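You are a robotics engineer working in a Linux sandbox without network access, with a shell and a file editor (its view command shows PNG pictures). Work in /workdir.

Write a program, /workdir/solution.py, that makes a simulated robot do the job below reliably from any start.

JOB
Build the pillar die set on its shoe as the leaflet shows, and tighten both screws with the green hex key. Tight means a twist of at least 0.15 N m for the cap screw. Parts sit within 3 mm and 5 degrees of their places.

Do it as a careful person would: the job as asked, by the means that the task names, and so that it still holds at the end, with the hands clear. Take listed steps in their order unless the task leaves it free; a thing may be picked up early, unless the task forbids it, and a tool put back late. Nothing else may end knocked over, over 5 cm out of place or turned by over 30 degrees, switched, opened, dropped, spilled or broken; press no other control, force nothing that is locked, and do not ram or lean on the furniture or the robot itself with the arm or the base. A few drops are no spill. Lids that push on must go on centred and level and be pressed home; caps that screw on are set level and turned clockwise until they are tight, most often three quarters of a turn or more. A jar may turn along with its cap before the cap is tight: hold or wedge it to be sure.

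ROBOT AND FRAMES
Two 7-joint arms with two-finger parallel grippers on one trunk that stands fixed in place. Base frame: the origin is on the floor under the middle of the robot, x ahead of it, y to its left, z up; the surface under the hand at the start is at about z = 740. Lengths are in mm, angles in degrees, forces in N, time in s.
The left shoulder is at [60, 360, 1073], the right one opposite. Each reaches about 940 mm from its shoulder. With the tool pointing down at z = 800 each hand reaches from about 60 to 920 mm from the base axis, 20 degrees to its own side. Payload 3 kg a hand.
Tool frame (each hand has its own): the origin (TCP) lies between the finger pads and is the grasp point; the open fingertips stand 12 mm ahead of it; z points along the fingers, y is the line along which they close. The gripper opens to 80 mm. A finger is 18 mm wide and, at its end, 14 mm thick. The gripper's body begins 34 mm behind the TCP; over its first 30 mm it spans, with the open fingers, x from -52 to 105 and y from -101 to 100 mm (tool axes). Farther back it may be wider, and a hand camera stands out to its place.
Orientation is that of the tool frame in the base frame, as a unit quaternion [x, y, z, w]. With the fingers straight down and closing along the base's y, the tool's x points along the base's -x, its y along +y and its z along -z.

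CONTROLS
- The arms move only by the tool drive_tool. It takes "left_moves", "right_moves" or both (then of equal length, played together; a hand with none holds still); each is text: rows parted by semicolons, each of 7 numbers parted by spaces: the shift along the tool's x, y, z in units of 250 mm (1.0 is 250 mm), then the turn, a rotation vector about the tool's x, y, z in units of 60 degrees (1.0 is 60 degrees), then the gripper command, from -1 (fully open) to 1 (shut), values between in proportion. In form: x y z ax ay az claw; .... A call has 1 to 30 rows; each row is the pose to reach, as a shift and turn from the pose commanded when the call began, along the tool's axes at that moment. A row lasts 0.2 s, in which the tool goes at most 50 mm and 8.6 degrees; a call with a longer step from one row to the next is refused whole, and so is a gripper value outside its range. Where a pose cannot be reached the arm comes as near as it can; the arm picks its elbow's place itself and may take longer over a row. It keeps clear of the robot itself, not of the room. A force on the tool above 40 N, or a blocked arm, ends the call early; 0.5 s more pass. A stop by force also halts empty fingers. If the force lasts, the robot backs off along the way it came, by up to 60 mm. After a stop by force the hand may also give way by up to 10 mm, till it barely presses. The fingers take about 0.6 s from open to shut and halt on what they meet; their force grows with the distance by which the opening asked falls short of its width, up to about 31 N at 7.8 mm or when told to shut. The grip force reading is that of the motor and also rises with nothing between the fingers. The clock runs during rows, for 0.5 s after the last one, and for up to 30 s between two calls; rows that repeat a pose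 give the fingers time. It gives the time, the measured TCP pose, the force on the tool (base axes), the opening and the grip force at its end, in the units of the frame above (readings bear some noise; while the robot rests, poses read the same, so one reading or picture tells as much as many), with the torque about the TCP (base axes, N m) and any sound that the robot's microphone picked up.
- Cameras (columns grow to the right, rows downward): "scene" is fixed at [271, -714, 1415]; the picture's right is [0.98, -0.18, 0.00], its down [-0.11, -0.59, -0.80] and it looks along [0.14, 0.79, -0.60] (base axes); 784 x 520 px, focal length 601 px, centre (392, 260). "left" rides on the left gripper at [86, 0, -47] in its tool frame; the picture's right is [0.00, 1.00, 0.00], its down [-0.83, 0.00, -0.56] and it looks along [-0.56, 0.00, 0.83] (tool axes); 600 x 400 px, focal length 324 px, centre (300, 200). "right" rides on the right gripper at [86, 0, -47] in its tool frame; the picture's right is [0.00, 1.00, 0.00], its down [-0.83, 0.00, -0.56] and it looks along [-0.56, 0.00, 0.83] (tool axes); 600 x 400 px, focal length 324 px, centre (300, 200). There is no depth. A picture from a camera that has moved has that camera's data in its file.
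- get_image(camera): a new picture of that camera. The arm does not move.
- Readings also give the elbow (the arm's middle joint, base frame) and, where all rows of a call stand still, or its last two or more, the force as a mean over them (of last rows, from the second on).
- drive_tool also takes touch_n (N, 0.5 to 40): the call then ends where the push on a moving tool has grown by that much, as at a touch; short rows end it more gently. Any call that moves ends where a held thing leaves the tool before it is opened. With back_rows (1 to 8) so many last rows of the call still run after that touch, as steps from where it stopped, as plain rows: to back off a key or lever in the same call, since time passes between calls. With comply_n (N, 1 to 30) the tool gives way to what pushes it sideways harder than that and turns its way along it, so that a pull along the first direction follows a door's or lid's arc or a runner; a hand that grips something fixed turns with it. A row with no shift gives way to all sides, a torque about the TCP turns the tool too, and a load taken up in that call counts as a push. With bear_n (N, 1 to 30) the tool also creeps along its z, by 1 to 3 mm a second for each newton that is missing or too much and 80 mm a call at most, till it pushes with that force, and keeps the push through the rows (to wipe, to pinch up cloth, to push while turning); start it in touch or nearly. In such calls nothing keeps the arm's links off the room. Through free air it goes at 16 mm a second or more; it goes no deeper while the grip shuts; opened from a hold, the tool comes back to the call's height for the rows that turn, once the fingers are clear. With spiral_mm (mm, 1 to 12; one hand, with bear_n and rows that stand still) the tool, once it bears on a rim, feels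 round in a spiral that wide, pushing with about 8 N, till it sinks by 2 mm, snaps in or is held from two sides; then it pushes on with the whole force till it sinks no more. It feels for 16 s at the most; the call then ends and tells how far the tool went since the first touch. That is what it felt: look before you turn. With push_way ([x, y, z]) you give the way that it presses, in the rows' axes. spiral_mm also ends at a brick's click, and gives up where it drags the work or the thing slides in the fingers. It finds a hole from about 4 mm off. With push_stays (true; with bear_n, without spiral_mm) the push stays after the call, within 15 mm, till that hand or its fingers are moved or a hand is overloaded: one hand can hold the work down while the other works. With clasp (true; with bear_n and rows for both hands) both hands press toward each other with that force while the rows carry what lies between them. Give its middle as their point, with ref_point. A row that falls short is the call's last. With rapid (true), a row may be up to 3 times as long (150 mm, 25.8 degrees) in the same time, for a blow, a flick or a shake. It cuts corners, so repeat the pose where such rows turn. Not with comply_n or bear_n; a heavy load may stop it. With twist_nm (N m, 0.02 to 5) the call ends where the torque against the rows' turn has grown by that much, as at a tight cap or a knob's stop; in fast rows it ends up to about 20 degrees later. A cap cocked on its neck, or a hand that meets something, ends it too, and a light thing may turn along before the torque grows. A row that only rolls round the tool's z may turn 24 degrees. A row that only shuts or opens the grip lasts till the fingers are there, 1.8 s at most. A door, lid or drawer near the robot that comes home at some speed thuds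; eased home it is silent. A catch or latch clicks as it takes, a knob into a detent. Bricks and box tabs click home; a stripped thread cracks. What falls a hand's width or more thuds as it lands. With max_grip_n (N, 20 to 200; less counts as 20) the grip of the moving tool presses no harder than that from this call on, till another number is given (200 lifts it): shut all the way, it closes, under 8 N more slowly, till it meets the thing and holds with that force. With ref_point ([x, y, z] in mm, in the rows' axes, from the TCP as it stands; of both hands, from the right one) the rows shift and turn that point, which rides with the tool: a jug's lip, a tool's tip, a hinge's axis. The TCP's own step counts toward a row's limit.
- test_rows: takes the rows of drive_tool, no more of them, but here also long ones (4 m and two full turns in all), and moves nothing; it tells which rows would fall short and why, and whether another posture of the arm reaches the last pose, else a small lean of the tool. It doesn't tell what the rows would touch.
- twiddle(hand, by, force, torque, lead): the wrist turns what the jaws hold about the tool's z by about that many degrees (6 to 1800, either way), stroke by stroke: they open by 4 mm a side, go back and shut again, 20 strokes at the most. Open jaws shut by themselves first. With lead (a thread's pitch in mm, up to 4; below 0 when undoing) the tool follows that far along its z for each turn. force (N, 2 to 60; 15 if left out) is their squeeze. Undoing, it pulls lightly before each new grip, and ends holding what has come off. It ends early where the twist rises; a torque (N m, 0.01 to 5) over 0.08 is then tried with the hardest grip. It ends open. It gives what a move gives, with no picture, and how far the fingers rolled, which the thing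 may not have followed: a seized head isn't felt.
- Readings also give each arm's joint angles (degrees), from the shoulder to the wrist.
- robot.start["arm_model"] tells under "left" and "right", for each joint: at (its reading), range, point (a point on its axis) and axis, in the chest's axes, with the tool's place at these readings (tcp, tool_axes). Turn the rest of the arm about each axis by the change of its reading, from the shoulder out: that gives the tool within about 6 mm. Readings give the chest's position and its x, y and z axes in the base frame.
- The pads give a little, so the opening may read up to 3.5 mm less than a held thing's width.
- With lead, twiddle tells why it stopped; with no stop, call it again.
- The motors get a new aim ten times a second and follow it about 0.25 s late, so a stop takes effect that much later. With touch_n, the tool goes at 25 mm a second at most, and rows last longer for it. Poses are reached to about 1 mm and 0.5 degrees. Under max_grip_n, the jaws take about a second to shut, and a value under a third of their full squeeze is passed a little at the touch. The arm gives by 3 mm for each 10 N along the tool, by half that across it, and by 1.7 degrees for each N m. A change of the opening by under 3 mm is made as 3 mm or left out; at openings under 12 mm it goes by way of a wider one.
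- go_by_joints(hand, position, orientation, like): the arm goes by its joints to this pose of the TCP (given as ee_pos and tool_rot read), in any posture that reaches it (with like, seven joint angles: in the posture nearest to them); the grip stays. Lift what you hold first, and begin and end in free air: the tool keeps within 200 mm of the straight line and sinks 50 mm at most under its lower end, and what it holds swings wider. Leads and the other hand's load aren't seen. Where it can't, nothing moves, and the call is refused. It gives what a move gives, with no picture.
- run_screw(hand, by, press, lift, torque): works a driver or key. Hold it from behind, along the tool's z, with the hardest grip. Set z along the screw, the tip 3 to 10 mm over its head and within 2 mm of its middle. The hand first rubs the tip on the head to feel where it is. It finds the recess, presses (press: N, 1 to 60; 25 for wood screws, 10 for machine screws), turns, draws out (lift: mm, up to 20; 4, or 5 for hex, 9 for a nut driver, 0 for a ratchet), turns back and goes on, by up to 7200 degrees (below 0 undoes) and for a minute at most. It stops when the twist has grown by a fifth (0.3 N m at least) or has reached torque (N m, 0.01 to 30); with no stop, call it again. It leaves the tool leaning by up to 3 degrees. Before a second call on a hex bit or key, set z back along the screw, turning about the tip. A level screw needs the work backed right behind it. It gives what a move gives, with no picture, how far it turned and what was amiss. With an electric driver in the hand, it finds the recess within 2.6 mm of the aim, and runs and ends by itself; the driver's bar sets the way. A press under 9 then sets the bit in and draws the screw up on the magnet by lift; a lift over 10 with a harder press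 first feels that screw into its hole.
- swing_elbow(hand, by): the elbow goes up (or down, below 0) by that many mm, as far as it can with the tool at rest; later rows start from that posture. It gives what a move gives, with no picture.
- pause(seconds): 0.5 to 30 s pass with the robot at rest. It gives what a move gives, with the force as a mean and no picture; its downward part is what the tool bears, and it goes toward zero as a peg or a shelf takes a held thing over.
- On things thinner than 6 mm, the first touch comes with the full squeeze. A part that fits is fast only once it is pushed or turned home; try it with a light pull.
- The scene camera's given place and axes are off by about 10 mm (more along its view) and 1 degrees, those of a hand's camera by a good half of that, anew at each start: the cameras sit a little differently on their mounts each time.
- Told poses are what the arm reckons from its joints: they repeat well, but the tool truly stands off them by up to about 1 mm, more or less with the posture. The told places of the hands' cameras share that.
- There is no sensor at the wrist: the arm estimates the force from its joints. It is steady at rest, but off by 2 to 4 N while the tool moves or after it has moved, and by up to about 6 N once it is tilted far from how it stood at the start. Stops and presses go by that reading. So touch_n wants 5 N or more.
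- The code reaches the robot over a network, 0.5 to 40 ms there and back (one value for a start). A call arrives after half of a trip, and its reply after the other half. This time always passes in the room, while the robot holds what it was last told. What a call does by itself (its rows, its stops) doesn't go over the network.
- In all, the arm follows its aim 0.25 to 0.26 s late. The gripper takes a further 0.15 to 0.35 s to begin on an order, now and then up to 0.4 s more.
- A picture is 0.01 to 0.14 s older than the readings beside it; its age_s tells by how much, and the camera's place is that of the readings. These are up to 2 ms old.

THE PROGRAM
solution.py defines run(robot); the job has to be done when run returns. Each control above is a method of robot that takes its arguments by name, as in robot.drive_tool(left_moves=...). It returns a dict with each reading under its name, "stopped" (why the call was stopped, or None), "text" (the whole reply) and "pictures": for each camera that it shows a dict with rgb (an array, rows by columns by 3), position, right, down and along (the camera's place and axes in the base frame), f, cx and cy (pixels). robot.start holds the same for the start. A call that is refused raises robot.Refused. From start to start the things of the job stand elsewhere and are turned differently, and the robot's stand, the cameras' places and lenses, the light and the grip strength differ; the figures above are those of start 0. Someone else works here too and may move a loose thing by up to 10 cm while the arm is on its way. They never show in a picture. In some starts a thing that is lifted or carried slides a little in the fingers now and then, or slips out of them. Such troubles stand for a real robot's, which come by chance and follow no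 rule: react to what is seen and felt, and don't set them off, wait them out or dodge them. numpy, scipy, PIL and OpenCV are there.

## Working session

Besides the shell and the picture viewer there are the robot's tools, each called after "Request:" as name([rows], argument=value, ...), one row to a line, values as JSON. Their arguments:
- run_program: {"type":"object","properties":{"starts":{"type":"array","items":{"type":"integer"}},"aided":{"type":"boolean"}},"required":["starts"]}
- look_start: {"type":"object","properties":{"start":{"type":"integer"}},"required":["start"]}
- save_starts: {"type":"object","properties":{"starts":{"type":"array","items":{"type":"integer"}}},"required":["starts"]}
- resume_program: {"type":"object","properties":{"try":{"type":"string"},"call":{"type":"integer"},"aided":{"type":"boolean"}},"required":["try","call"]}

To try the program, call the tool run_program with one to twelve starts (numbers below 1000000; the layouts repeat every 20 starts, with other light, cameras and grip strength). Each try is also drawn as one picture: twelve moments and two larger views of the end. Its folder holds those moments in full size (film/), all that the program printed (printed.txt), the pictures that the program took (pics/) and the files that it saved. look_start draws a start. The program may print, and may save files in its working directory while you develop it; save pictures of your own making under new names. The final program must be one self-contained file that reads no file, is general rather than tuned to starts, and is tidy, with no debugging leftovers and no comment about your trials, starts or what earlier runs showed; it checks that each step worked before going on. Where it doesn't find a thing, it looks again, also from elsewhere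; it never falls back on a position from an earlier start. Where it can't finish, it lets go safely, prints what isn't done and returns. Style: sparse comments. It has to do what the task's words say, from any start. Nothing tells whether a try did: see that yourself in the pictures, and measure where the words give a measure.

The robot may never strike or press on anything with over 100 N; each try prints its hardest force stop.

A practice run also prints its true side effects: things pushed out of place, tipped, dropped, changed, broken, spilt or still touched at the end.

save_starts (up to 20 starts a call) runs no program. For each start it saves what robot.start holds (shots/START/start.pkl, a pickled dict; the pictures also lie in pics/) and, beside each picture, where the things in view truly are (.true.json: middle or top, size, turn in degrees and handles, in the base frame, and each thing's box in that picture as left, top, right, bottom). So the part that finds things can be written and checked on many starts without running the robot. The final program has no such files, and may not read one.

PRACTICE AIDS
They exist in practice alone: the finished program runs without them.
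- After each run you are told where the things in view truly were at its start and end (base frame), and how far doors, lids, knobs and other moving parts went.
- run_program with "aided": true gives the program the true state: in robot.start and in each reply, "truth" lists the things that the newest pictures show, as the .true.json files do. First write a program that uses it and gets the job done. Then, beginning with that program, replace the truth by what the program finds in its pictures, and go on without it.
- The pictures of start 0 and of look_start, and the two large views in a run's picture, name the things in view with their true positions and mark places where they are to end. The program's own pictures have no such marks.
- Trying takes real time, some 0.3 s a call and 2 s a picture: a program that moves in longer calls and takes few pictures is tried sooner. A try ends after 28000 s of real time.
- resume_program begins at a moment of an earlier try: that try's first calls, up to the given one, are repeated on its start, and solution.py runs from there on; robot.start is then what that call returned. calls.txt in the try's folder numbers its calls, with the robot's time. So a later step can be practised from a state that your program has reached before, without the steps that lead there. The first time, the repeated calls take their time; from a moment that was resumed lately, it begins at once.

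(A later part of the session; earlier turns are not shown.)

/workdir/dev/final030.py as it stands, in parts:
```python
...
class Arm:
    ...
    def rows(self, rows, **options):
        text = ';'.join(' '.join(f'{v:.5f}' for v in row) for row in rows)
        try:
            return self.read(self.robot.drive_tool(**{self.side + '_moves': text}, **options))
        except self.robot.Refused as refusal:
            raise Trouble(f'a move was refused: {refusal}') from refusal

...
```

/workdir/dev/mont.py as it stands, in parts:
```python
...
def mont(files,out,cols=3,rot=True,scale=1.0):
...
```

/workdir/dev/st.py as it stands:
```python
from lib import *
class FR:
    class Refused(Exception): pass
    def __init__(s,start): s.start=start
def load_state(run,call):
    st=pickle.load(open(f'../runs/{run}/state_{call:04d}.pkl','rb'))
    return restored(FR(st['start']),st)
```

```bash
cd /workdir/dev; cat src/44_scene*; cat r189.py; cat lib.py | head -80; head -5 ../runs/030_start214/calls.txt; ls ../runs/030_start214; cat ../runs/030_start214/pics/005_left.json
```

```text
# ---------------------------------------------------------------- what is known of the table

HUES = dict(steel='grey', black='grey', red='warm', bronze='warm', gold='warm', yellow='warm', blue='blue', green='green')
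RACKS = Shape(*BOARD.solids[1:], step=4)
RACK_SEATS = {DOWEL: [pose([RACK_X, y, 23.5]) for y in (143, 177)], PILLAR: [pose([RACK_X, y, 57]) for y in (217, 262)],
              KEY: [shifted(turn(Z, 90), [RACK_X, KEY_Y, 66])]}


def leaflet_in(search):
    """The leaflet's pose, by the white edge on which it stands."""
    x, y = np.mgrid[100:460:4, -520:521:4]
    total, count = search.mean('white', np.stack([x, y, 0 * x + TABLE], -1), search.views)
    white, guesses = (total / (count + 0.3)).astype(np.float32), []
    u, v = np.mgrid[-160:161:4, -240:241:4]
    for yaw in range(-36, 37, 2):
        behind, along, _ = apply(turn(Z, -yaw), np.stack([u, v, 0 * u], -1)).transpose(2, 0, 1)
        edge = np.sign(behind) * (np.abs(behind) < 20) * (np.abs(along) < 210)
        response = cv2.filter2D(white, -1, (2 * edge / np.abs(edge).sum()).astype(np.float32), borderType=cv2.BORDER_CONSTANT) * (x > 140)
        guesses.append((response.max(), shifted(turn(Z, yaw), [x.flat[response.argmax()] - 6, y.flat[response.argmax()], TABLE])))
    contrast, foot = max(guesses, key=first)
    note('leaflet', contrast, foot[:3, 3], heading(foot[:3, 0]))  # dev
    return [(LEAFLET, foot @ turn(Y, 30))] if contrast > 0.25 else []


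class Scene:
    """Keeps track of the parts, and looks for those whose place isn't known."""

    def __init__(self, cell):
        self.cell = cell
        self.shoe = pose([*SHOE_AT, 0])
        self.leaflet = []
        self.parts = [Part(kind) for kind in (KEY, PILLAR, PILLAR, DOWEL, DOWEL, TOP_PLATE, SPRING, SPRING, BRIDGE, BUSH, BUSH,
                                              SHANK_PLATE, DIE_PLATE, PUNCH, SCREW, SCREW, BUTTON)]
        self.key = self.parts[0]

    def assembly(self, without=None):
        return [(SHOE, self.shoe)] + [(p.kind.shape, p.pose) for p in self.parts if p.fitted and p is not without]

    def loose(self, without=None):
        return [(p.kind.shape, p.pose) for p in self.parts if p.pose is not None and not p.fitted and p is not without]

    def things(self, without=None):
        return [(RACKS, np.eye(4)), (NEST, np.eye(4))] + self.leaflet + self.assembly(without) + self.loose(without)

    def guides(self, step):
        return [p for p in self.parts if p.fitted and p.kind is step.guide and (not p.kind.round or p.pose[1, 3] * step.y >= 0)]

    def relief(self, without=None, more=()):
        return Relief([(BOARD, np.eye(4)), (SURROUNDINGS, np.eye(4)), *more] + self.things(without))

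    def update(self):
        self.cell.relief = self.relief()

    def refit(self, views, newcomers=(), sinking=None):
        """Fits the assembly's parts and some new bodies (shape, pose, prior) to the views; gives the new bodies' poses."""
        fitted = [p for p in self.parts if p.fitted]
        free = [(p.kind.shape, p.pose, stiffness([0.5, 0.5, 0.6 if p is sinking else 0.1], 1 if p.kind.round else 0.5))
                for p in fitted]
        fixed = [(SHOE, self.shoe), (BOARD, np.eye(4))]
        poses = adjust(views, [*newcomers, *free], fixed, [(NEST, np.eye(4))] + self.loose(), (4, 3, 2, 2, 2))
        note('   refit', [(p.kind.name[-6:], round(gap(p.pose, T)[0], 1), round(gap(p.pose, T)[1], 1)) for p, T in zip(fitted, poses[len(newcomers):]) if max(gap(p.pose, T)) > 0.7])  # dev
        sketch(views, [(b[0], T) for b, T in zip([*newcomers, *free], poses)] + fixed)  # dev
        for part, T in zip(fitted, poses[len(newcomers):]):
            part.pose = T
        return poses[:len(newcomers)]

    def verify(self, part, views):
        if support(part.kind.shape, part.pose, views, self.assembly(part)) < 0.45:
            part.fitted = False
            raise Lost(f'the {part.kind.name} has left its place')

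    def forget(self, part):
        part.last, part.pose = part.pose, None
        part.fitted = part.sought = part.missed = False
        self.update()

    def search(self, views, part, grounds=()):
        return Search(views, self.things(part), self.relief(part), grounds)

    def survey(self, arm, calibrating=False):
        """Pictures of the arm's half of the table."""
        self.cell.park(self.cell.other(arm))
        views = []
        for distance in (290, 350, 420):
            for pitch in (32, 0, 8, -8, 16) if calibrating else (16,):
                views += self.cell.look(arm, np.array([[-10.0, 0, 10]]), [distance], views, pitches=(pitch,))
            if not calibrating or calibrate(arm, views):
                break
        else:
            raise Lost(f'the {arm.side} camera could not be calibrated')
        outer = []
        for x, y in ((-100, 140), (70, 150), (60, 280), (-100, 280)):
            outer += self.cell.look(arm, np.array([[x, y * arm.sign, 10.0]]), [310], outer)
        if calibrating:
            calibrate(arm, views + outer)
            balance(arm, views + outer)
        return views + outer

    def set_up(self):
        overview = find_board(self.cell)
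        views = self.survey(self.cell.arms[0], True) + self.survey(self.cell.arms[1], True)
        overview.relocate()
        self.leaflet = leaflet_in(Search(views + [overview], self.things(), None))
        self.shoe = fit(SHOE, self.shoe, views, stiffness([2, 2, 0.01], [0.01, 0.01, 1]), [(NEST, np.eye(4))], (3, 2, 2))[0]
        for part in self.parts:
            merit, T = self.spot(part, views)
            part.pose = T if merit > LIKELY else None
        self.update()

    def spot(self, part, views, middle=(0, 0), reach=(270, 420), hint=None):
        """Looks for a loose part in the views, first where it should be; gives the merit and the pose of the best find."""
        search = self.search(views, part)
        taken = [p.pose for p in self.parts if p is not part and p.pose is not None]
        for seat in RACK_SEATS.get(part.kind, ()):
            if all(gap(seat, T)[0] > 8 for T in taken) and (np.abs(seat[:2, 3] - middle) <= reach).all():
                merit, T = search.seated(part.kind, seat)
                if merit > LIKELY:
                    note('racked', part.kind.name, round(merit, 2), T[:3, 3], angle(T[:3, 2], Z).round(1))  # dev
                    return merit, T
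        merit, T = search.find(part.kind, middle, reach, [] if hint is None else [hint])
        note('spot', part.kind.name, round(merit, 2), None if T is None else (T[:3, 3], angle(T[:3, 2], Z).round(1)), [v.index for v in views])  # dev
        return merit, T

    def close_views(self, point, distance, count):
        arm = self.cell.nearer(point)
        points, views = point + 12 * np.vstack([np.eye(3), -np.eye(3)[:2]]), []
        for _ in range(count):
            views += self.cell.look(arm, points, [distance], views, self.things())
        return views

    def spot_aloft(self, part):
        """Looks for a part that has fallen on the die set, where that is of another hue."""
        hues = {p.kind.shape: HUES[p.kind.colour] for p in self.parts if p.fitted} | {SHOE: HUES['steel'], NEST: HUES['steel']}
        grounds = [shape for shape, hue in hues.items() if hue != HUES[part.kind.colour]]
        middle = np.r_[SHOE_AT, self.cell.relief.at(self.shoe[:3, 3])]
        views = self.close_views(middle, 220, 5)
        if not views:
            return 0, None
        self.refit(views)
        found = self.search(views, part, grounds).find(part.kind, SHOE_AT, (54, 96))
        note('aloft', part.kind.name, round(found[0], 2), None if found[1] is None else found[1][:3, 3])  # dev
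        return found

    def rounds(self, last):
        """Ever wider looks for a part that was last seen there: the views, the middle of their ground and its reach."""
        views, near = [], np.zeros(2) if last is None else last[:2, 3]
        if last is not None:
            views = self.close_views(np.r_[near, 10], 300, 3)
            yield views, near, (180, 180)
        for arm in sorted(self.cell.arms, key=lambda arm: -arm.sign * near[1]):
            views = views + self.survey(arm)
            yield views, (0, 0), (270, 420)
        for x, y in ((-150, 0), (190, 0), (-90, 430), (-90, -430), (130, 430), (130, -430), (330, 350), (330, -350)):
            yield self.close_views(np.array([x, y, 0.0]), 330, 2), (x, y), (200, 200)

    def hunt(self, part):
        """Looks for a part till it is sure of it. One that was only missed in a view counts as still there if it is nowhere else."""
        part.sought, best = True, (LIKELY, None)
        for views, middle, reach in self.rounds(part.last):
            self.review(views)
            merit, T = self.spot(part, views, middle, reach, part.last)
            if DOUBTFUL < merit < SURE:
                merit, T = self.spot(part, self.close_views(T[:3, 3], 210, 3), T[:2, 3], (24, 24), T)
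            best = max(best, (merit, T), key=first)
            if merit > CLEAR:
                break
        if best[0] <= CLEAR and not part.missed and (aloft := self.spot_aloft(part))[0] > CLEAR:
            best = aloft
        part.missed &= best[1] is None
        part.pose = part.last if part.missed else best[1]
        self.update()

    def review(self, views, without=None):
        """Forgets the loose parts that the views should show and don't; tells whether there were any."""
        gone = [p for p in self.parts if p.pose is not None and not (p.fitted or p.missed or p is without)
                and Search(views, self.things(p), None).absent(p.kind, p.pose)]
        for part in gone:
            note('absent', part.kind.name, part.pose[:3, 3], [v.index for v in views])  # dev
            self.forget(part)
            part.missed = True
        return bool(gone)

    def loose_ones(self, kind):
        """The unfitted parts of a kind, after a look for all parts whose places aren't known."""
        while lost := [p for p in self.parts if p.pose is None and not p.sought]:
            self.hunt(lost[0])
        spare = [p for p in self.parts if p.kind is kind and not p.fitted]
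        if all(p.pose is None for p in spare):
            self.hunt(spare[0])
        if all(p.pose is None for p in spare):
            raise Lost(f'the {kind.name} was not found')
        return [p for p in spare if p.pose is not None]
from st import *
from PIL import Image
def setup():
    job=load_state('029_start189',562); return job,job.scene,job.cell
def put(job,name,width):
    side=name.split('_')[1]; arm=[a for a in job.cell.arms if a.side==side][0]
    pic=json.load(open(f'../runs/028_start189/pics/{name}.json')); pic['rgb']=np.array(Image.open(f'../runs/028_start189/pics/{name}.png').convert('RGB'))
    arm.told=camera_pose(pic)@inv(arm.told_lens); arm.width=width
    return arm,pic
def mk(job,name,width,screens=()):
    arm,pic=put(job,name,width)
    v=View(pic,arm.tool@arm.lens,arm.gripper()[1:]+list(screens)); v.arm=arm; v.told=arm.told; v.index=int(name.split('_')[0]); return v
if __name__=='__main__':
    import lib; lib.VERBOSE=True
    job,sc,cell=setup(); step=job.steps[-1]; part=[p for p in sc.parts if p.kind is SCREW and not p.fitted][0]; sc.forget(part)
    L,R=cell.arms
    put(job,'718_left',10); L.load=part
    # nominal in-hand: part upright at entry+20
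    T=way_in(sc,step,step.entry+20); part.in_hand=inv(L.tool)@T
    print('tool',L.tool[:3,3],angle(L.tool[:3,2],-Z),'in hand',part.in_hand[:3,3])
    ims=[]
    for a,b in (('718_left','721_right'),('724_left','726_right'),('732_left','734_right')):
        own=mk(job,a,10); side=mk(job,b,27,L.gripper())
        print(a,'part at',(L.tool@part.in_hand)[:3,3],(L.tool@part.in_hand)[:2,2]*57)
        print(job.fitter.gauge(L,[own,side]))
        T=L.tool@part.in_hand
        print('   ->',T[:3,3],T[:2,2]*57,'tip',apply(T,SCREW.bottom*Z),'hole',way_in(sc,step,120)[:3,3],'shown',side.shows(apply(T,SCREW.skin),sc.assembly()).mean())
        for v,r,s in ((own,90,3),(side,45,6)):
            ims.append(draw(v,[(SCREW.shape,T),(SHANK_PLATE.shape,sc.guides(step)[0].pose)],s,(v.project(T[:3,3]-12*Z)[0],r),sc.assembly()))
    sheet(ims[::2]+ims[1::2],3)
import glob,os,pickle,json,sys,time
_d=os.path.dirname(os.path.abspath(__file__))
for _f in sorted(glob.glob(_d+'/src/*.py'))+[_d+'/hooks.py']: exec(compile(open(_f).read(),_f,'exec'))
OFFLINE=True
def tool_of(r,h): return pose(r[h+'_ee_pos'],Rotation.from_quat(r[h+'_tool_rot']).as_matrix())
def draw(view,things,scale=2,crop=None,others=(),rot=True):
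    im=cv2.resize(view.rgb.astype('u1'),None,fx=scale,fy=scale,interpolation=cv2.INTER_CUBIC)
    for sh,T in things:
        P,uv,n,l,k=view.trace(sh,T,others)
        for u,kk in zip(uv,k):
            cv2.circle(im,tuple(np.round(((u+0.5)*scale-0.5)*16).astype(int)),10,[(0,255,0),(255,0,255),(255,255,0)][kk],-1,cv2.LINE_AA,4)
    if crop is not None:
        c,r=crop;c=(np.array(c)*scale).astype(int);r=int(r*scale)
        im=cv2.copyMakeBorder(im,r,r,r,r,cv2.BORDER_CONSTANT);c=np.clip(c,0,np.array(im.shape[1::-1])-2*r)
        im=im[c[1]:c[1]+2*r,c[0]:c[0]+2*r]
    return np.ascontiguousarray(im[::-1,::-1]) if rot else im
def sheet(ims,cols,out='/tmp/m.png'):
    h=max(i.shape[0] for i in ims);w=max(i.shape[1] for i in ims)
    W=np.zeros((h*((len(ims)+cols-1)//cols),w*cols,3),'u1')
    for k,i in enumerate(ims): W[k//cols*h:k//cols*h+i.shape[0],k%cols*w:k%cols*w+i.shape[1]]=i
    cv2.imwrite(out,W[...,::-1])
def label(im,t,y=14):
    cv2.putText(im,t,(3,y),0,.45,(0,0,0),3);cv2.putText(im,t,(3,y),0,.45,(255,255,255),1);return im
np.set_printoptions(precision=2,suppress=True,linewidth=200)
class FakeArm:
    pass
def load_views(run,recal=True):
    d=_d+'/../runs/'+run;out=[];cal=pickle.load(open(d+'/cal.pkl','rb')) if recal and os.path.exists(d+'/cal.pkl') else None
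    arms={}
    with open(d+'/views.pkl','rb') as f:
        while True:
            try: r=pickle.load(f)
            except EOFError: break
            pic=dict(r['picture']);pic['rgb']=cv2.imdecode(pic['rgb'],1)
            lens,bench=cal[r['side']][:2] if cal else (r['lens'],r['bench'])
            tool=inv(bench)@r['told']
            scr=[(FINGER,tool@F) for F in finger_poses(r['width'])]
            ch=inv(bench)@r['bench']
            scr+=[(s,ch@T) for s,T in zip((HAND,FINGER,FINGER),(r['screens'][-3:] if len(r['screens'])>3 else []) if len(r['screens'])<7 else r['screens'][2:5])]
            v=View(pic,tool@lens,scr);a=arms.setdefault(r['side'],FakeArm());a.side=r['side'];a.lens=lens;a.bench=bench;a.gain=r['gain']
            v.arm=a;v.told=r['told'];v.index=r['index'];v.tool=tool;out.append(v)
    return out
def truth_of(layout):
    T={}
    for f in glob.glob(_d+f'/../shots/{layout%20}/pics/*.true.json'):
        for t in json.load(open(f))['things']: T[(t['name'],tuple(t['centre']))]=t
    o=np.array(max((t for t in T.values() if t['name']=='guide pillar'),key=lambda t:t['centre'][1])['centre'])-[102,262,57]
    return [(t['name'],np.array(t['centre'])-o,t['tilt'],t['yaw']) for t in T.values()]
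1 2.9 s go_by_joints
2 6.0 s go_by_joints
3 7.0 s pause
4 7.0 s get_image
5 9.5 s go_by_joints
calls.txt
film
film.png
pics
printed.txt
solution.py
{"position": [446.9, 19.3, 1263.6], "right": [-0.0003, 1.0, 0.0043], "down": [0.9835, -0.0005, 0.1807], "along": [0.1807, 0.0043, -0.9835], "f": 324.5, "cx": 300.0, "cy": 200.0, "age_s": 0.035}
```

```bash
cd /workdir/runs/030_start214; ls pics/*.png | sed 's/pics\///; s/.png//' | tr '\n' ' '; echo; awk '{print $1,$2,$4}' calls.txt | tr '\n' ';' | sed 's/go_by_joints/J/g; s/drive_tool/D/g; s/get_image/I/g; s/pause/p/g' | cut -c1-14000 | tail -c 9000; ls film; cat /workdir/dev/mont.py
```

```text
000_left 000_right 000_scene 005_left 008_left 012_left 015_left 019_left 023_left 026_left 030_left 034_left 038_left 043_right 046_right 050_right 053_right 057_right 060_right 064_right 068_right 072_right 078_left 090_left 094_right 104_left 106_right 113_left 126_left 130_right 141_left 143_right 154_right 165_right 168_left 178_right 180_left 188_left 198_left 201_left 205_left 209_left 213_left 216_left 219_left 224_left 234_left 239_right 248_left 250_right 262_right 272_right 276_left 282_right 284_left 292_right 295_left 300_left 313_left 316_right 325_left 327_right 334_left 345_left 349_right 358_left 360_right 367_left 377_left 380_right 383_left 385_right 395_left 397_right 402_left 414_left 417_right 427_left 429_right 435_left 445_left 448_right 457_left 460_right 466_right 476_right 488_left 491_left 494_left 498_left 509_left 512_right 518_left 520_right 529_left 531_right 537_right 547_right 550_left 560_right 562_left 567_left 577_left 580_right 590_left 592_right 598_left 608_left 611_right 620_left 622_right 633_left 643_left 646_right 655_left 658_right 665_left 676_right 679_right 682_right 689_left 699_left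 710_right 713_right 716_right 723_left 733_left 736_right 739_left 741_right 746_left 748_right 757_left 759_right 763_left 767_left 770_left 773_left 776_left 780_right 783_right 786_right 789_right 792_right 796_left 799_left 802_left 805_left 809_left 812_left 815_left 818_left 821_left 824_left 827_left 830_right 833_right 836_left 839_left 842_right 845_right 849_right 852_right 855_right 858_left 861_left 865_right 868_right 873_left 876_left 879_left 882_left 885_left 888_left 892_left 895_left 901_right 904_right 907_right 910_right 913_right 917_left 920_left 923_left 926_left 929_left 932_left 936_left 939_left 942_left 945_left 948_left 951_right 954_right 957_left 960_left 963_right 966_right 969_left 972_left 975_right 978_right 984_left 987_left 990_left 993_left 996_left 
.4 D;214 339.4 p;215 339.4 I;216 340.5 p;217 340.5 I;218 345.3 D;219 346.5 D;220 349.9 J;221 351.0 D;222 355.3 J;223 360.6 D;224 363.7 J;225 364.8 D;226 365.8 p;227 365.8 I;228 367.0 D;229 368.8 D;230 370.3 D;231 371.9 D;232 373.4 D;233 374.5 D;234 378.7 J;235 379.6 D;236 380.6 p;237 380.6 I;238 384.6 J;239 385.6 p;240 385.6 I;241 387.1 D;242 388.2 D;243 390.6 D;244 392.1 D;245 393.2 p;246 393.2 I;247 394.2 p;248 394.2 I;249 396.2 D;250 398.8 D;251 399.7 D;252 400.7 p;253 402.2 D;254 403.3 D;255 404.3 p;256 404.3 I;257 405.3 p;258 405.4 I;259 407.9 D;260 409.6 J;261 410.6 D;262 411.6 p;263 411.6 I;264 412.8 D;265 414.5 D;266 416.1 D;267 417.2 D;268 418.7 D;269 419.6 D;270 422.5 J;271 423.8 D;272 426.5 J;273 427.6 D;274 428.6 p;275 428.6 I;276 431.7 J;277 432.7 p;278 432.7 I;279 434.2 D;280 435.3 D;281 437.8 D;282 438.9 D;283 440.0 p;284 441.5 D;285 442.6 D;286 443.6 p;287 443.6 I;288 444.6 p;289 444.7 I;290 446.2 D;291 447.1 D;292 451.0 J;293 451.9 D;294 453.0 p;295 453.0 I;296 454.3 D;297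 456.2 D;298 457.7 D;299 458.8 D;300 460.3 D;301 462.8 J;302 464.1 D;303 468.0 J;304 469.1 D;305 470.1 p;306 470.1 I;307 474.9 J;308 475.9 p;309 475.9 I;310 477.4 D;311 478.3 D;312 480.8 D;313 481.7 D;314 482.7 p;315 484.0 D;316 485.1 D;317 486.1 p;318 486.1 I;319 487.2 p;320 487.2 I;321 516.4 D;322 517.6 D;323 519.9 J;324 521.9 D;325 522.9 p;326 522.9 I;327 524.2 D;328 525.9 D;329 527.5 D;330 529.1 D;331 530.6 D;332 532.3 D;333 533.5 J;334 534.4 D;335 535.4 p;336 535.4 I;337 537.6 J;338 538.6 p;339 538.6 I;340 540.0 D;341 541.0 p;342 541.0 I;343 542.0 p;344 542.0 I;345 543.2 D;346 549.8 D;347 550.7 D;348 551.8 D;349 552.8 p;350 554.3 D;351 556.0 D;352 557.0 p;353 557.0 I;354 558.1 p;355 558.1 I;356 565.9 D;357 567.9 J;358 569.0 D;359 570.0 p;360 570.0 I;361 571.3 D;362 573.2 D;363 574.8 D;364 576.4 D;365 577.9 D;366 581.0 J;367 582.8 D;368 584.7 J;369 585.6 D;370 586.6 p;371 586.6 I;372 590.1 J;373 591.1 p;374 591.1 I;375 592.7 D;376 593.8 D;377 600.3 D;378 601.2 D;379 602.3 D;380 603.3 p;381 604.8 D;382 606.5 D;383 607.5 p;384 607.6 I;385 608.6 p;386 608.6 I;387 611.4 D;388 613.8 J;389 615.1 D;390 616.1 p;391 616.1 I;392 617.4 D;393 619.1 D;394 620.6 D;395 621.5 D;396 623.0 D;397 624.7 D;398 627.0 J;399 627.9 D;400 628.9 p;401 628.9 I;402 631.3 J;403 632.3 p;404 632.3 I;405 633.8 D;406 634.9 D;407 639.4 D;408 640.5 D;409 641.5 p;410 642.8 D;411 644.1 D;412 645.1 p;413 645.2 I;414 646.2 p;415 646.2 I;416 656.1 D;417 660.3 J;418 663.0 J;419 663.9 D;420 664.9 p;421 665.0 I;422 666.2 D;423 667.9 D;424 669.4 D;425 670.7 D;426 672.2 D;427 673.4 D;428 676.4 J;429 677.5 D;430 678.5 p;431 678.5 I;432 680.5 D;433 681.8 D;434 683.0 D;435 684.0 p;436 685.5 D;437 686.6 D;438 687.9 D;439 691.1 J;440 692.5 J;441 693.5 p;442 693.5 I;443 697.8 J;444 698.8 p;445 698.8 I;446 705.4 J;447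 706.4 p;448 706.5 I;449 707.9 D;450 710.5 J;451 711.5 p;452 711.5 I;453 712.7 D;454 714.5 D;455 716.0 D;456 716.9 D;457 718.4 D;458 720.3 D;459 725.3 J;460 726.4 D;461 727.4 p;462 727.4 I;463 730.6 J;464 731.6 p;465 731.7 I;466 734.1 D;467 735.2 D;468 738.3 D;469 740.2 D;470 741.2 p;471 741.2 I;472 742.2 p;473 742.2 I;474 744.5 D;475 749.0 D;476 750.1 D;477 751.1 p;478 752.4 D;479 753.7 D;480 754.7 p;481 754.8 I;482 755.8 p;483 755.8 I;484 759.1 D;485 762.6 J;486 765.0 J;487 765.9 D;488 766.9 p;489 766.9 I;490 768.1 D;491 769.8 D;492 771.3 D;493 773.0 D;494 774.5 D;495 776.0 D;496 777.3 J;497 778.2 D;498 779.2 p;499 779.2 I;500 783.1 J;501 784.1 p;502 784.1 I;503 785.7 D;504 786.9 D;505 791.0 D;506 792.1 D;507 793.1 p;508 794.4 D;509 795.7 D;510 796.7 p;511 796.7 I;512 797.8 p;513 797.8 I;514 800.9 D;515 803.8 J;516 806.0 J;517 807.0 p;518 807.0 I;519 808.3 D;520 810.0 D;521 811.5 D;522 812.8 D;523 814.3 D;524 816.1 D;525 818.1 J;526 819.2 D;527 820.2 p;528 820.2 I;529 824.7 J;530 825.7 p;531 825.7 I;532 828.1 D;533 829.3 D;534 832.8 D;535 833.9 D;536 834.9 p;537 836.2 D;538 837.5 D;539 838.5 p;540 838.5 I;541 839.6 p;542 839.6 I;543 843.4 D;544 846.4 J;545 848.7 J;546 850.0 D;547 851.0 p;548 851.0 I;549 852.2 D;550 854.1 D;551 855.7 D;552 856.8 D;553 858.3 D;554 859.8 D;555 863.0 J;556 864.0 D;557 865.0 p;558 865.0 I;559 868.7 J;560 869.7 p;561 869.7 I;562 871.5 D;563 872.6 D;564 874.3 D;565 875.5 D;566 876.5 p;567 878.0 D;568 878.9 D;569 879.9 p;570 879.9 I;571 880.9 p;572 881.0 I;573 886.2 D;574 889.4 J;575 890.3 D;576 891.6 D;577 895.5 D;578 902.0 J;579 903.0 p;580 903.0 I;581 904.3 D;582 906.0 D;583 907.5 D;584 908.6 D;585 910.1 D;586 912.1 D;587 915.9 J;588 917.0 D;589 918.0 p;590 918.0 I;591 921.7 J;592 922.7 p;593 922.7 I;594 924.5 D;595 925.6 D;596 927.3 D;597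 928.2 D;598 929.2 p;599 930.7 D;600 931.8 D;601 932.8 p;602 932.8 I;603 933.9 p;604 933.9 I;605 936.5 D;606 939.4 J;607 940.5 D;608 942.0 J;609 943.7 D;610 944.7 p;611 944.7 I;612 946.0 D;613 947.7 D;614 949.2 D;615 950.3 D;616 951.8 D;617 953.1 D;618 954.5 J;619 957.4 J;620 959.5 J;621 960.5 p;622 960.5 I;623 964.0 J;624 965.0 p;625 965.0 I;626 971.2 J;627 972.2 p;628 972.2 I;629 976.2 D;630 979.1 J;631 983.2 J;632 984.2 D;633 985.2 p;634 985.2 I;635 986.4 D;636 988.4 D;637 989.9 D;638 991.5 D;639 993.0 D;640 994.3 D;641 997.5 J;642 998.8 D;643 999.8 p;644 999.8 I;645 1001.9 D;646 1003.2 D;647 1004.3 D;648 1005.4 p;649 1006.7 D;650 1007.8 D;651 1009.6 D;652 1011.9 J;653 1013.5 J;654 1014.5 p;655 1014.5 I;656 1017.5 J;657 1018.6 p;658 1018.6 I;659 1024.4 J;660 1025.4 p;661 1025.4 I;662 1028.5 D;663 1031.3 J;664 1034.3 J;665 1035.4 D;666 1036.4 p;667 1036.4 I;668 1037.7 D;669 1039.4 D;670 1040.9 D;671 1042.0 D;672 1043.5 D;673 1045.3 D;674 1050.5 J;675 1051.4 D;676 1052.5 p;677 1052.5 I;678 1055.7 J;679 1056.7 p;680 1056.7 I;681 1059.3 D;682 1060.3 p;683 1060.3 I;684 1061.4 p;685 1061.4 I;686 1063.9 D;687 1065.3 D;688 1066.4 D;689 1067.4 p;690 1067.4 I;691 1068.4 p;692 1068.4 I;693 1070.8 D;694 1072.4 D;695 1075.9 D;696 1077.0 D;697 1078.0 p;698 1079.4 D;699 1080.5 D;700 1081.5 p;701 1081.5 I;702 1082.5 p;703 1082.5 I;704 1084.0 D;705 1085.6 J;706 1086.6 p;707 1086.6 I;708 1090.3 J;709 1091.3 p;710 1091.3 I;711 1093.1 J;712 1094.1 p;713 1094.1 I;714 1097.5 J;715 1098.5 p;716 1098.5 I;717 1104.7 J;718 1105.7 p;719 1105.7 I;720 1110.4 J;721 1112.7 J;722 1113.8 p;723 1113.8 I;724 1115.9 J;725 1116.9 p;726 1116.9 I;727 1120.5 J;728 1121.5 p;729 1121.5 I;730 1124.2 J;731 1125.2 p;732 1125.2 I;733 1127.7 J;734 1128.7 p;735 1128.8 I;736 1133.8 J;737 1135.6 J;738 1136.6 p;739 1136.6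 I;740 1138.0 J;741 1139.0 p;742 1139.0 I;743 1143.0 J;744 1144.1 p;745 1144.1 I;746 1145.9 J;747 1146.9 p;748 1146.9 I;749 1150.9 J;750 1152.0 p;751 1152.0 I;752 1157.0 J;753 1158.0 p;754 1158.0 I;755 1162.1 J;756 1163.1 p;757 1163.1 I;758 1166.1 J;759 1167.1 p;760 1167.1 I;761 1170.4 J;762 1171.4 p;763 1171.5 I;764 1174.5 J;765 1175.5 p;766 1175.5 I;767 1179.1 J;768 1180.1 p;769 1180.1 I;770 1182.5 J;771 1183.5 p;772 1183.6 I;773 1187.8 J;774 1188.8 p;775 1188.8 I;776 1192.8 J;777 1193.8 p;778 1193.8 I;779 1197.9 J;780 1198.9 p;781 1198.9 I;782 1201.9 J;783 1202.9 p;784 1202.9 I;785 1207.6 J;786 1208.7 p;787 1208.7 I;788 1212.2 J;789 1213.2 p;790 1213.2 I;791 1217.1 J;792 1218.1 p;793 1218.1 I;794 1220.2 J;795 1221.2 p;796 1221.2 I;797 1224.1 J;798 1225.1 p;799 1225.1 I;800 1229.8 J;801 1230.8 p;802 1230.8 I;803 1232.5 D;804 1235.1 J;805 1236.1 p;806 1236.1 I;807 1240.0 J;808 1241.0 p;809 1241.0 I;810 1243.5 D;811 1246.2 J;812 1247.2 D;813 1248.2 p;814 1248.2 I;815 1251.5 J;816 1252.5 p;817 1252.5 I;818 1255.9 J;819 1257.0 p;820 1257.0 I;821 1259.0 J;822 1260.0 p;823 1260.1 I;824 1267.4 J;825 1268.4 p;826 1268.4 I;827 1271.1 J;828 1272.1 p;829 1272.1 I;830 1275.6 J;831 1276.6 p;832 1276.6 I;833 1280.2 J;834 1281.2 p;835 1281.2 I;836 1286.0 J;837 1287.5 D;838 1289.9 J;839 1292.0 D;840 1293.0 p;841 1293.0 I;842 1294.9 J;843 1295.9 p;844 1295.9 I;845 1298.6 J;846 1299.6 p;847 1299.6 I;848 1302.7 J;849 1303.7 p;850 1303.7 I;851 1307.0 J;852 1308.0 p;853 1308.1 I;854 1315.4 J;855 1317.2 J;856 1318.2 p;857 1318.2 I;858 1319.5 J;859 1320.5 p;860 1320.5 I;861 1324.5 J;862 1325.5 p;863 1325.5 I;864 1327.5 J;865 1328.5 p;866 1328.5 I;867 1332.5 J;868 1333.5 p;869 1333.6 I;870 1340.8 J;871 1341.8 p;872 1341.8 I;873 1346.3 J;874 1347.4 p;875 1347.4 I;876 1350.6 J;877 1351.6 p;878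 1351.6 I;879 1355.2 J;880 1356.2 p;881 1356.2 I;882 1359.4 J;883 1360.4 p;884 1360.4 I;885 1365.5 J;886 1366.5 p;887 1366.6 I;888 1368.9 J;889 1369.9 p;890 1369.9 I;891 1374.1 J;892 1375.1 p;893 1375.2 I;894 1379.3 J;895 1380.3 p;896 1380.3 I;897 1384.5 J;898 1385.5 p;899 1385.5 I;900 1387.9 J;901 1388.9 p;902 1388.9 I;903 1392.9 J;904 1393.9 p;905 1393.9 I;906 1398.3 J;907 1399.3 p;908 1399.3 I;909 1403.2 J;910 1404.2 p;911 1404.3 I;912 1407.0 J;913 1408.0 p;914 1408.1 I;915 1410.9 J;916 1411.9 p;917 1412.0 I;918 1413.9 D;919 1416.6 J;920 1417.5 D;921 1418.5 p;922 1418.6 I;923 1421.8 J;924 1422.8 p;925 1422.8 I;926 1426.3 J;927 1427.3 p;928 1427.3 I;929 1429.3 J;930 1430.3 p;931 1430.4 I;932 1437.6 J;933 1438.7 p;934 1438.7 I;935 1444.3 J;936 1445.9 D;937 1449.9 J;938 1451.2 D;
00_0s.png
01_42s.png
02_110s.png
03_156s.png
04_220s.png
05_345s.png
06_475s.png
07_755s.png
08_886s.png
09_1035s.png
10_1277s.png
11_1451s.png
import sys,glob
from PIL import Image, ImageDraw
def mont(files,out,cols=3,rot=True,scale=1.0):
    ims=[Image.open(f).convert('RGB') for f in files]
    w=int(600*scale);h=int(400*scale)
    W=Image.new('RGB',(w*cols,h*((len(ims)+cols-1)//cols)))
    for i,(im,f) in enumerate(zip(ims,files)):
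        if rot and 'scene' not in f: im=im.rotate(180)
        im=im.resize((w,h),Image.LANCZOS)
        ImageDraw.Draw(im).text((3,3),f.split('/')[-1],fill=(255,0,255))
        W.paste(im,((i%cols)*w,(i//cols)*h))
    W.save(out)
if __name__=='__main__':
    d=sys.argv[1]; a=int(sys.argv[2]); b=int(sys.argv[3])
    fs=sorted(f for f in glob.glob(d+'/pics/*.png') if not f.split('/')[-1].startswith('000'))
    print(len(fs))
    mont(fs[a:b],sys.argv[4] if len(sys.argv)>4 else '/tmp/m.png',cols=int(sys.argv[5]) if len(sys.argv)>5 else 3, scale=float(sys.argv[6]) if len(sys.argv)>6 else 1)
```

```bash
cd /workdir/dev; python3 - <<'E'
from mont import mont
d='../runs/030_start214/pics/'
n='239_right 248_left 250_right 262_right 272_right 276_left 282_right 284_left 292_right 295_left 300_left 313_left 316_right 325_left 327_right 334_left'.split()
mont([d+x+'.png' for x in n],'/tmp/a.png',4,scale=0.66)
n='345_left 349_right 358_left 360_right 367_left 377_left 380_right 383_left 385_right 395_left 397_right 402_left 414_left 417_right 427_left 429_right'.split()
mont([d+x+'.png' for x in n],'/tmp/b.png',4,scale=0.66)
E
```

```text
(no output)
```

View /tmp/b.png

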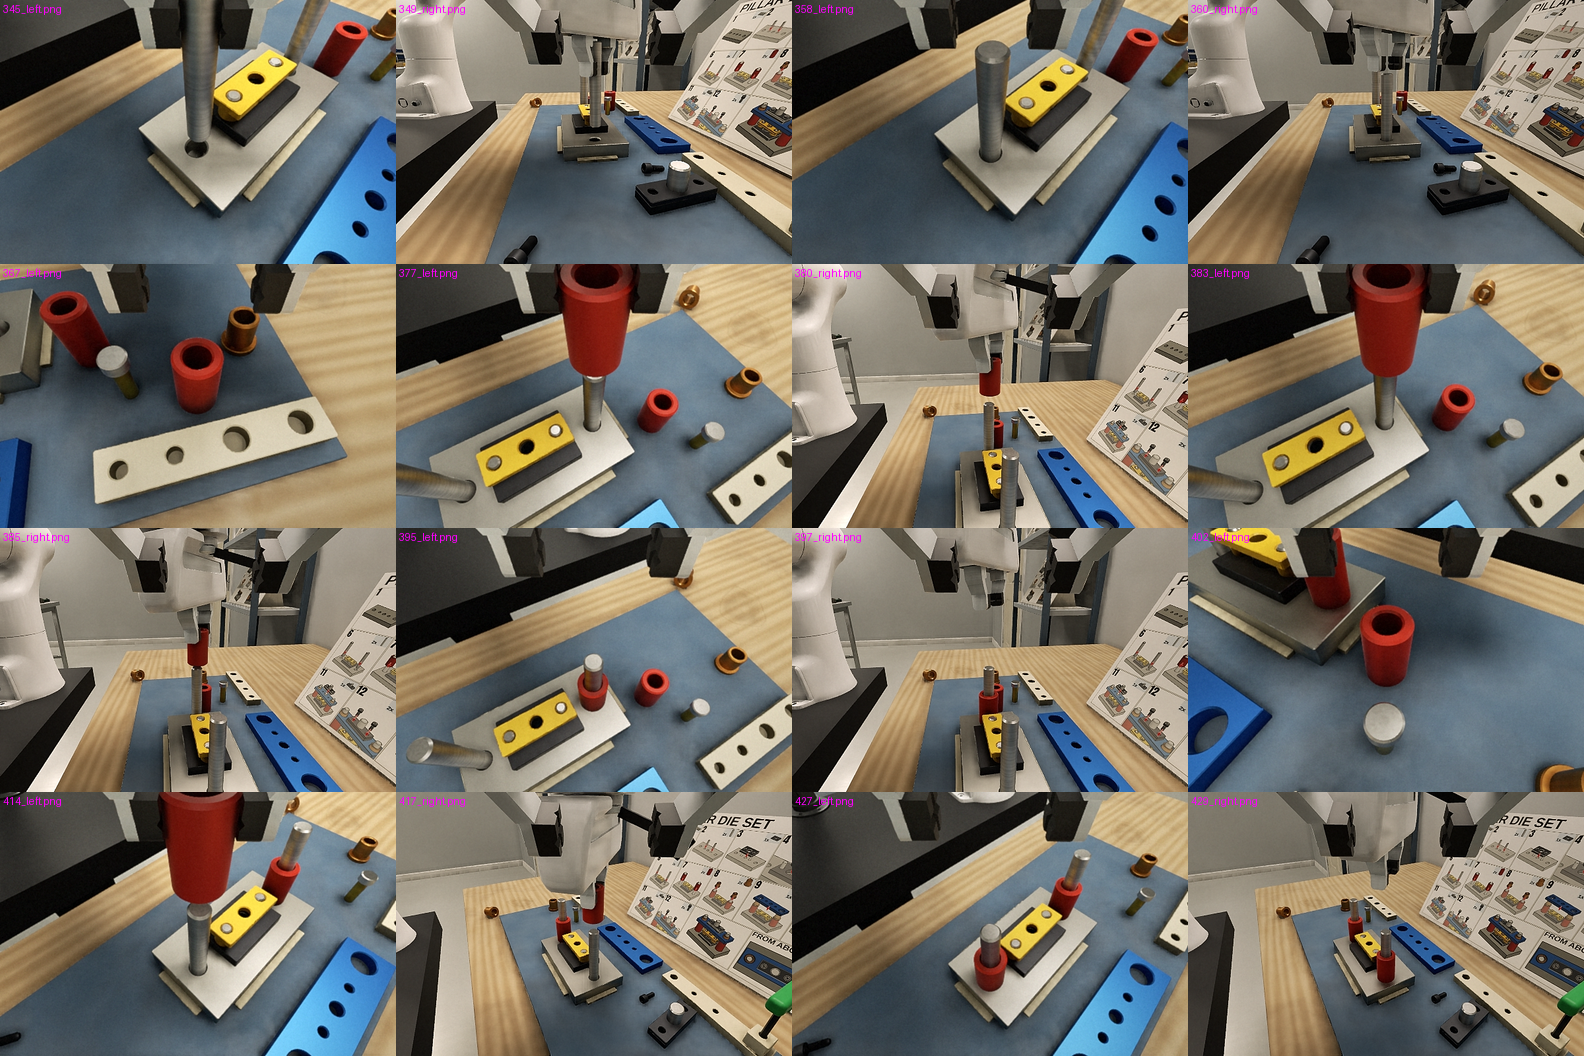

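```bash
cd /workdir/dev; python3 - <<'E'
from mont import mont
d='../runs/030_start214/pics/'
n='448_right 457_left 460_right 498_left 509_left 512_right 518_left 520_right 529_left 531_right 547_right 550_left 560_right 562_left 577_left 580_right'.split()
mont([d+x+'.png' for x in n],'/tmp/a.png',4,scale=0.66)
n='590_left 592_right 608_left 611_right 620_left 622_right 643_left 646_right 655_left 658_right 733_left 736_right 746_left 748_right 757_left 759_right'.split()
mont([d+x+'.png' for x in n],'/tmp/b.png',4,scale=0.66)
E
```

```text
(no output)
```

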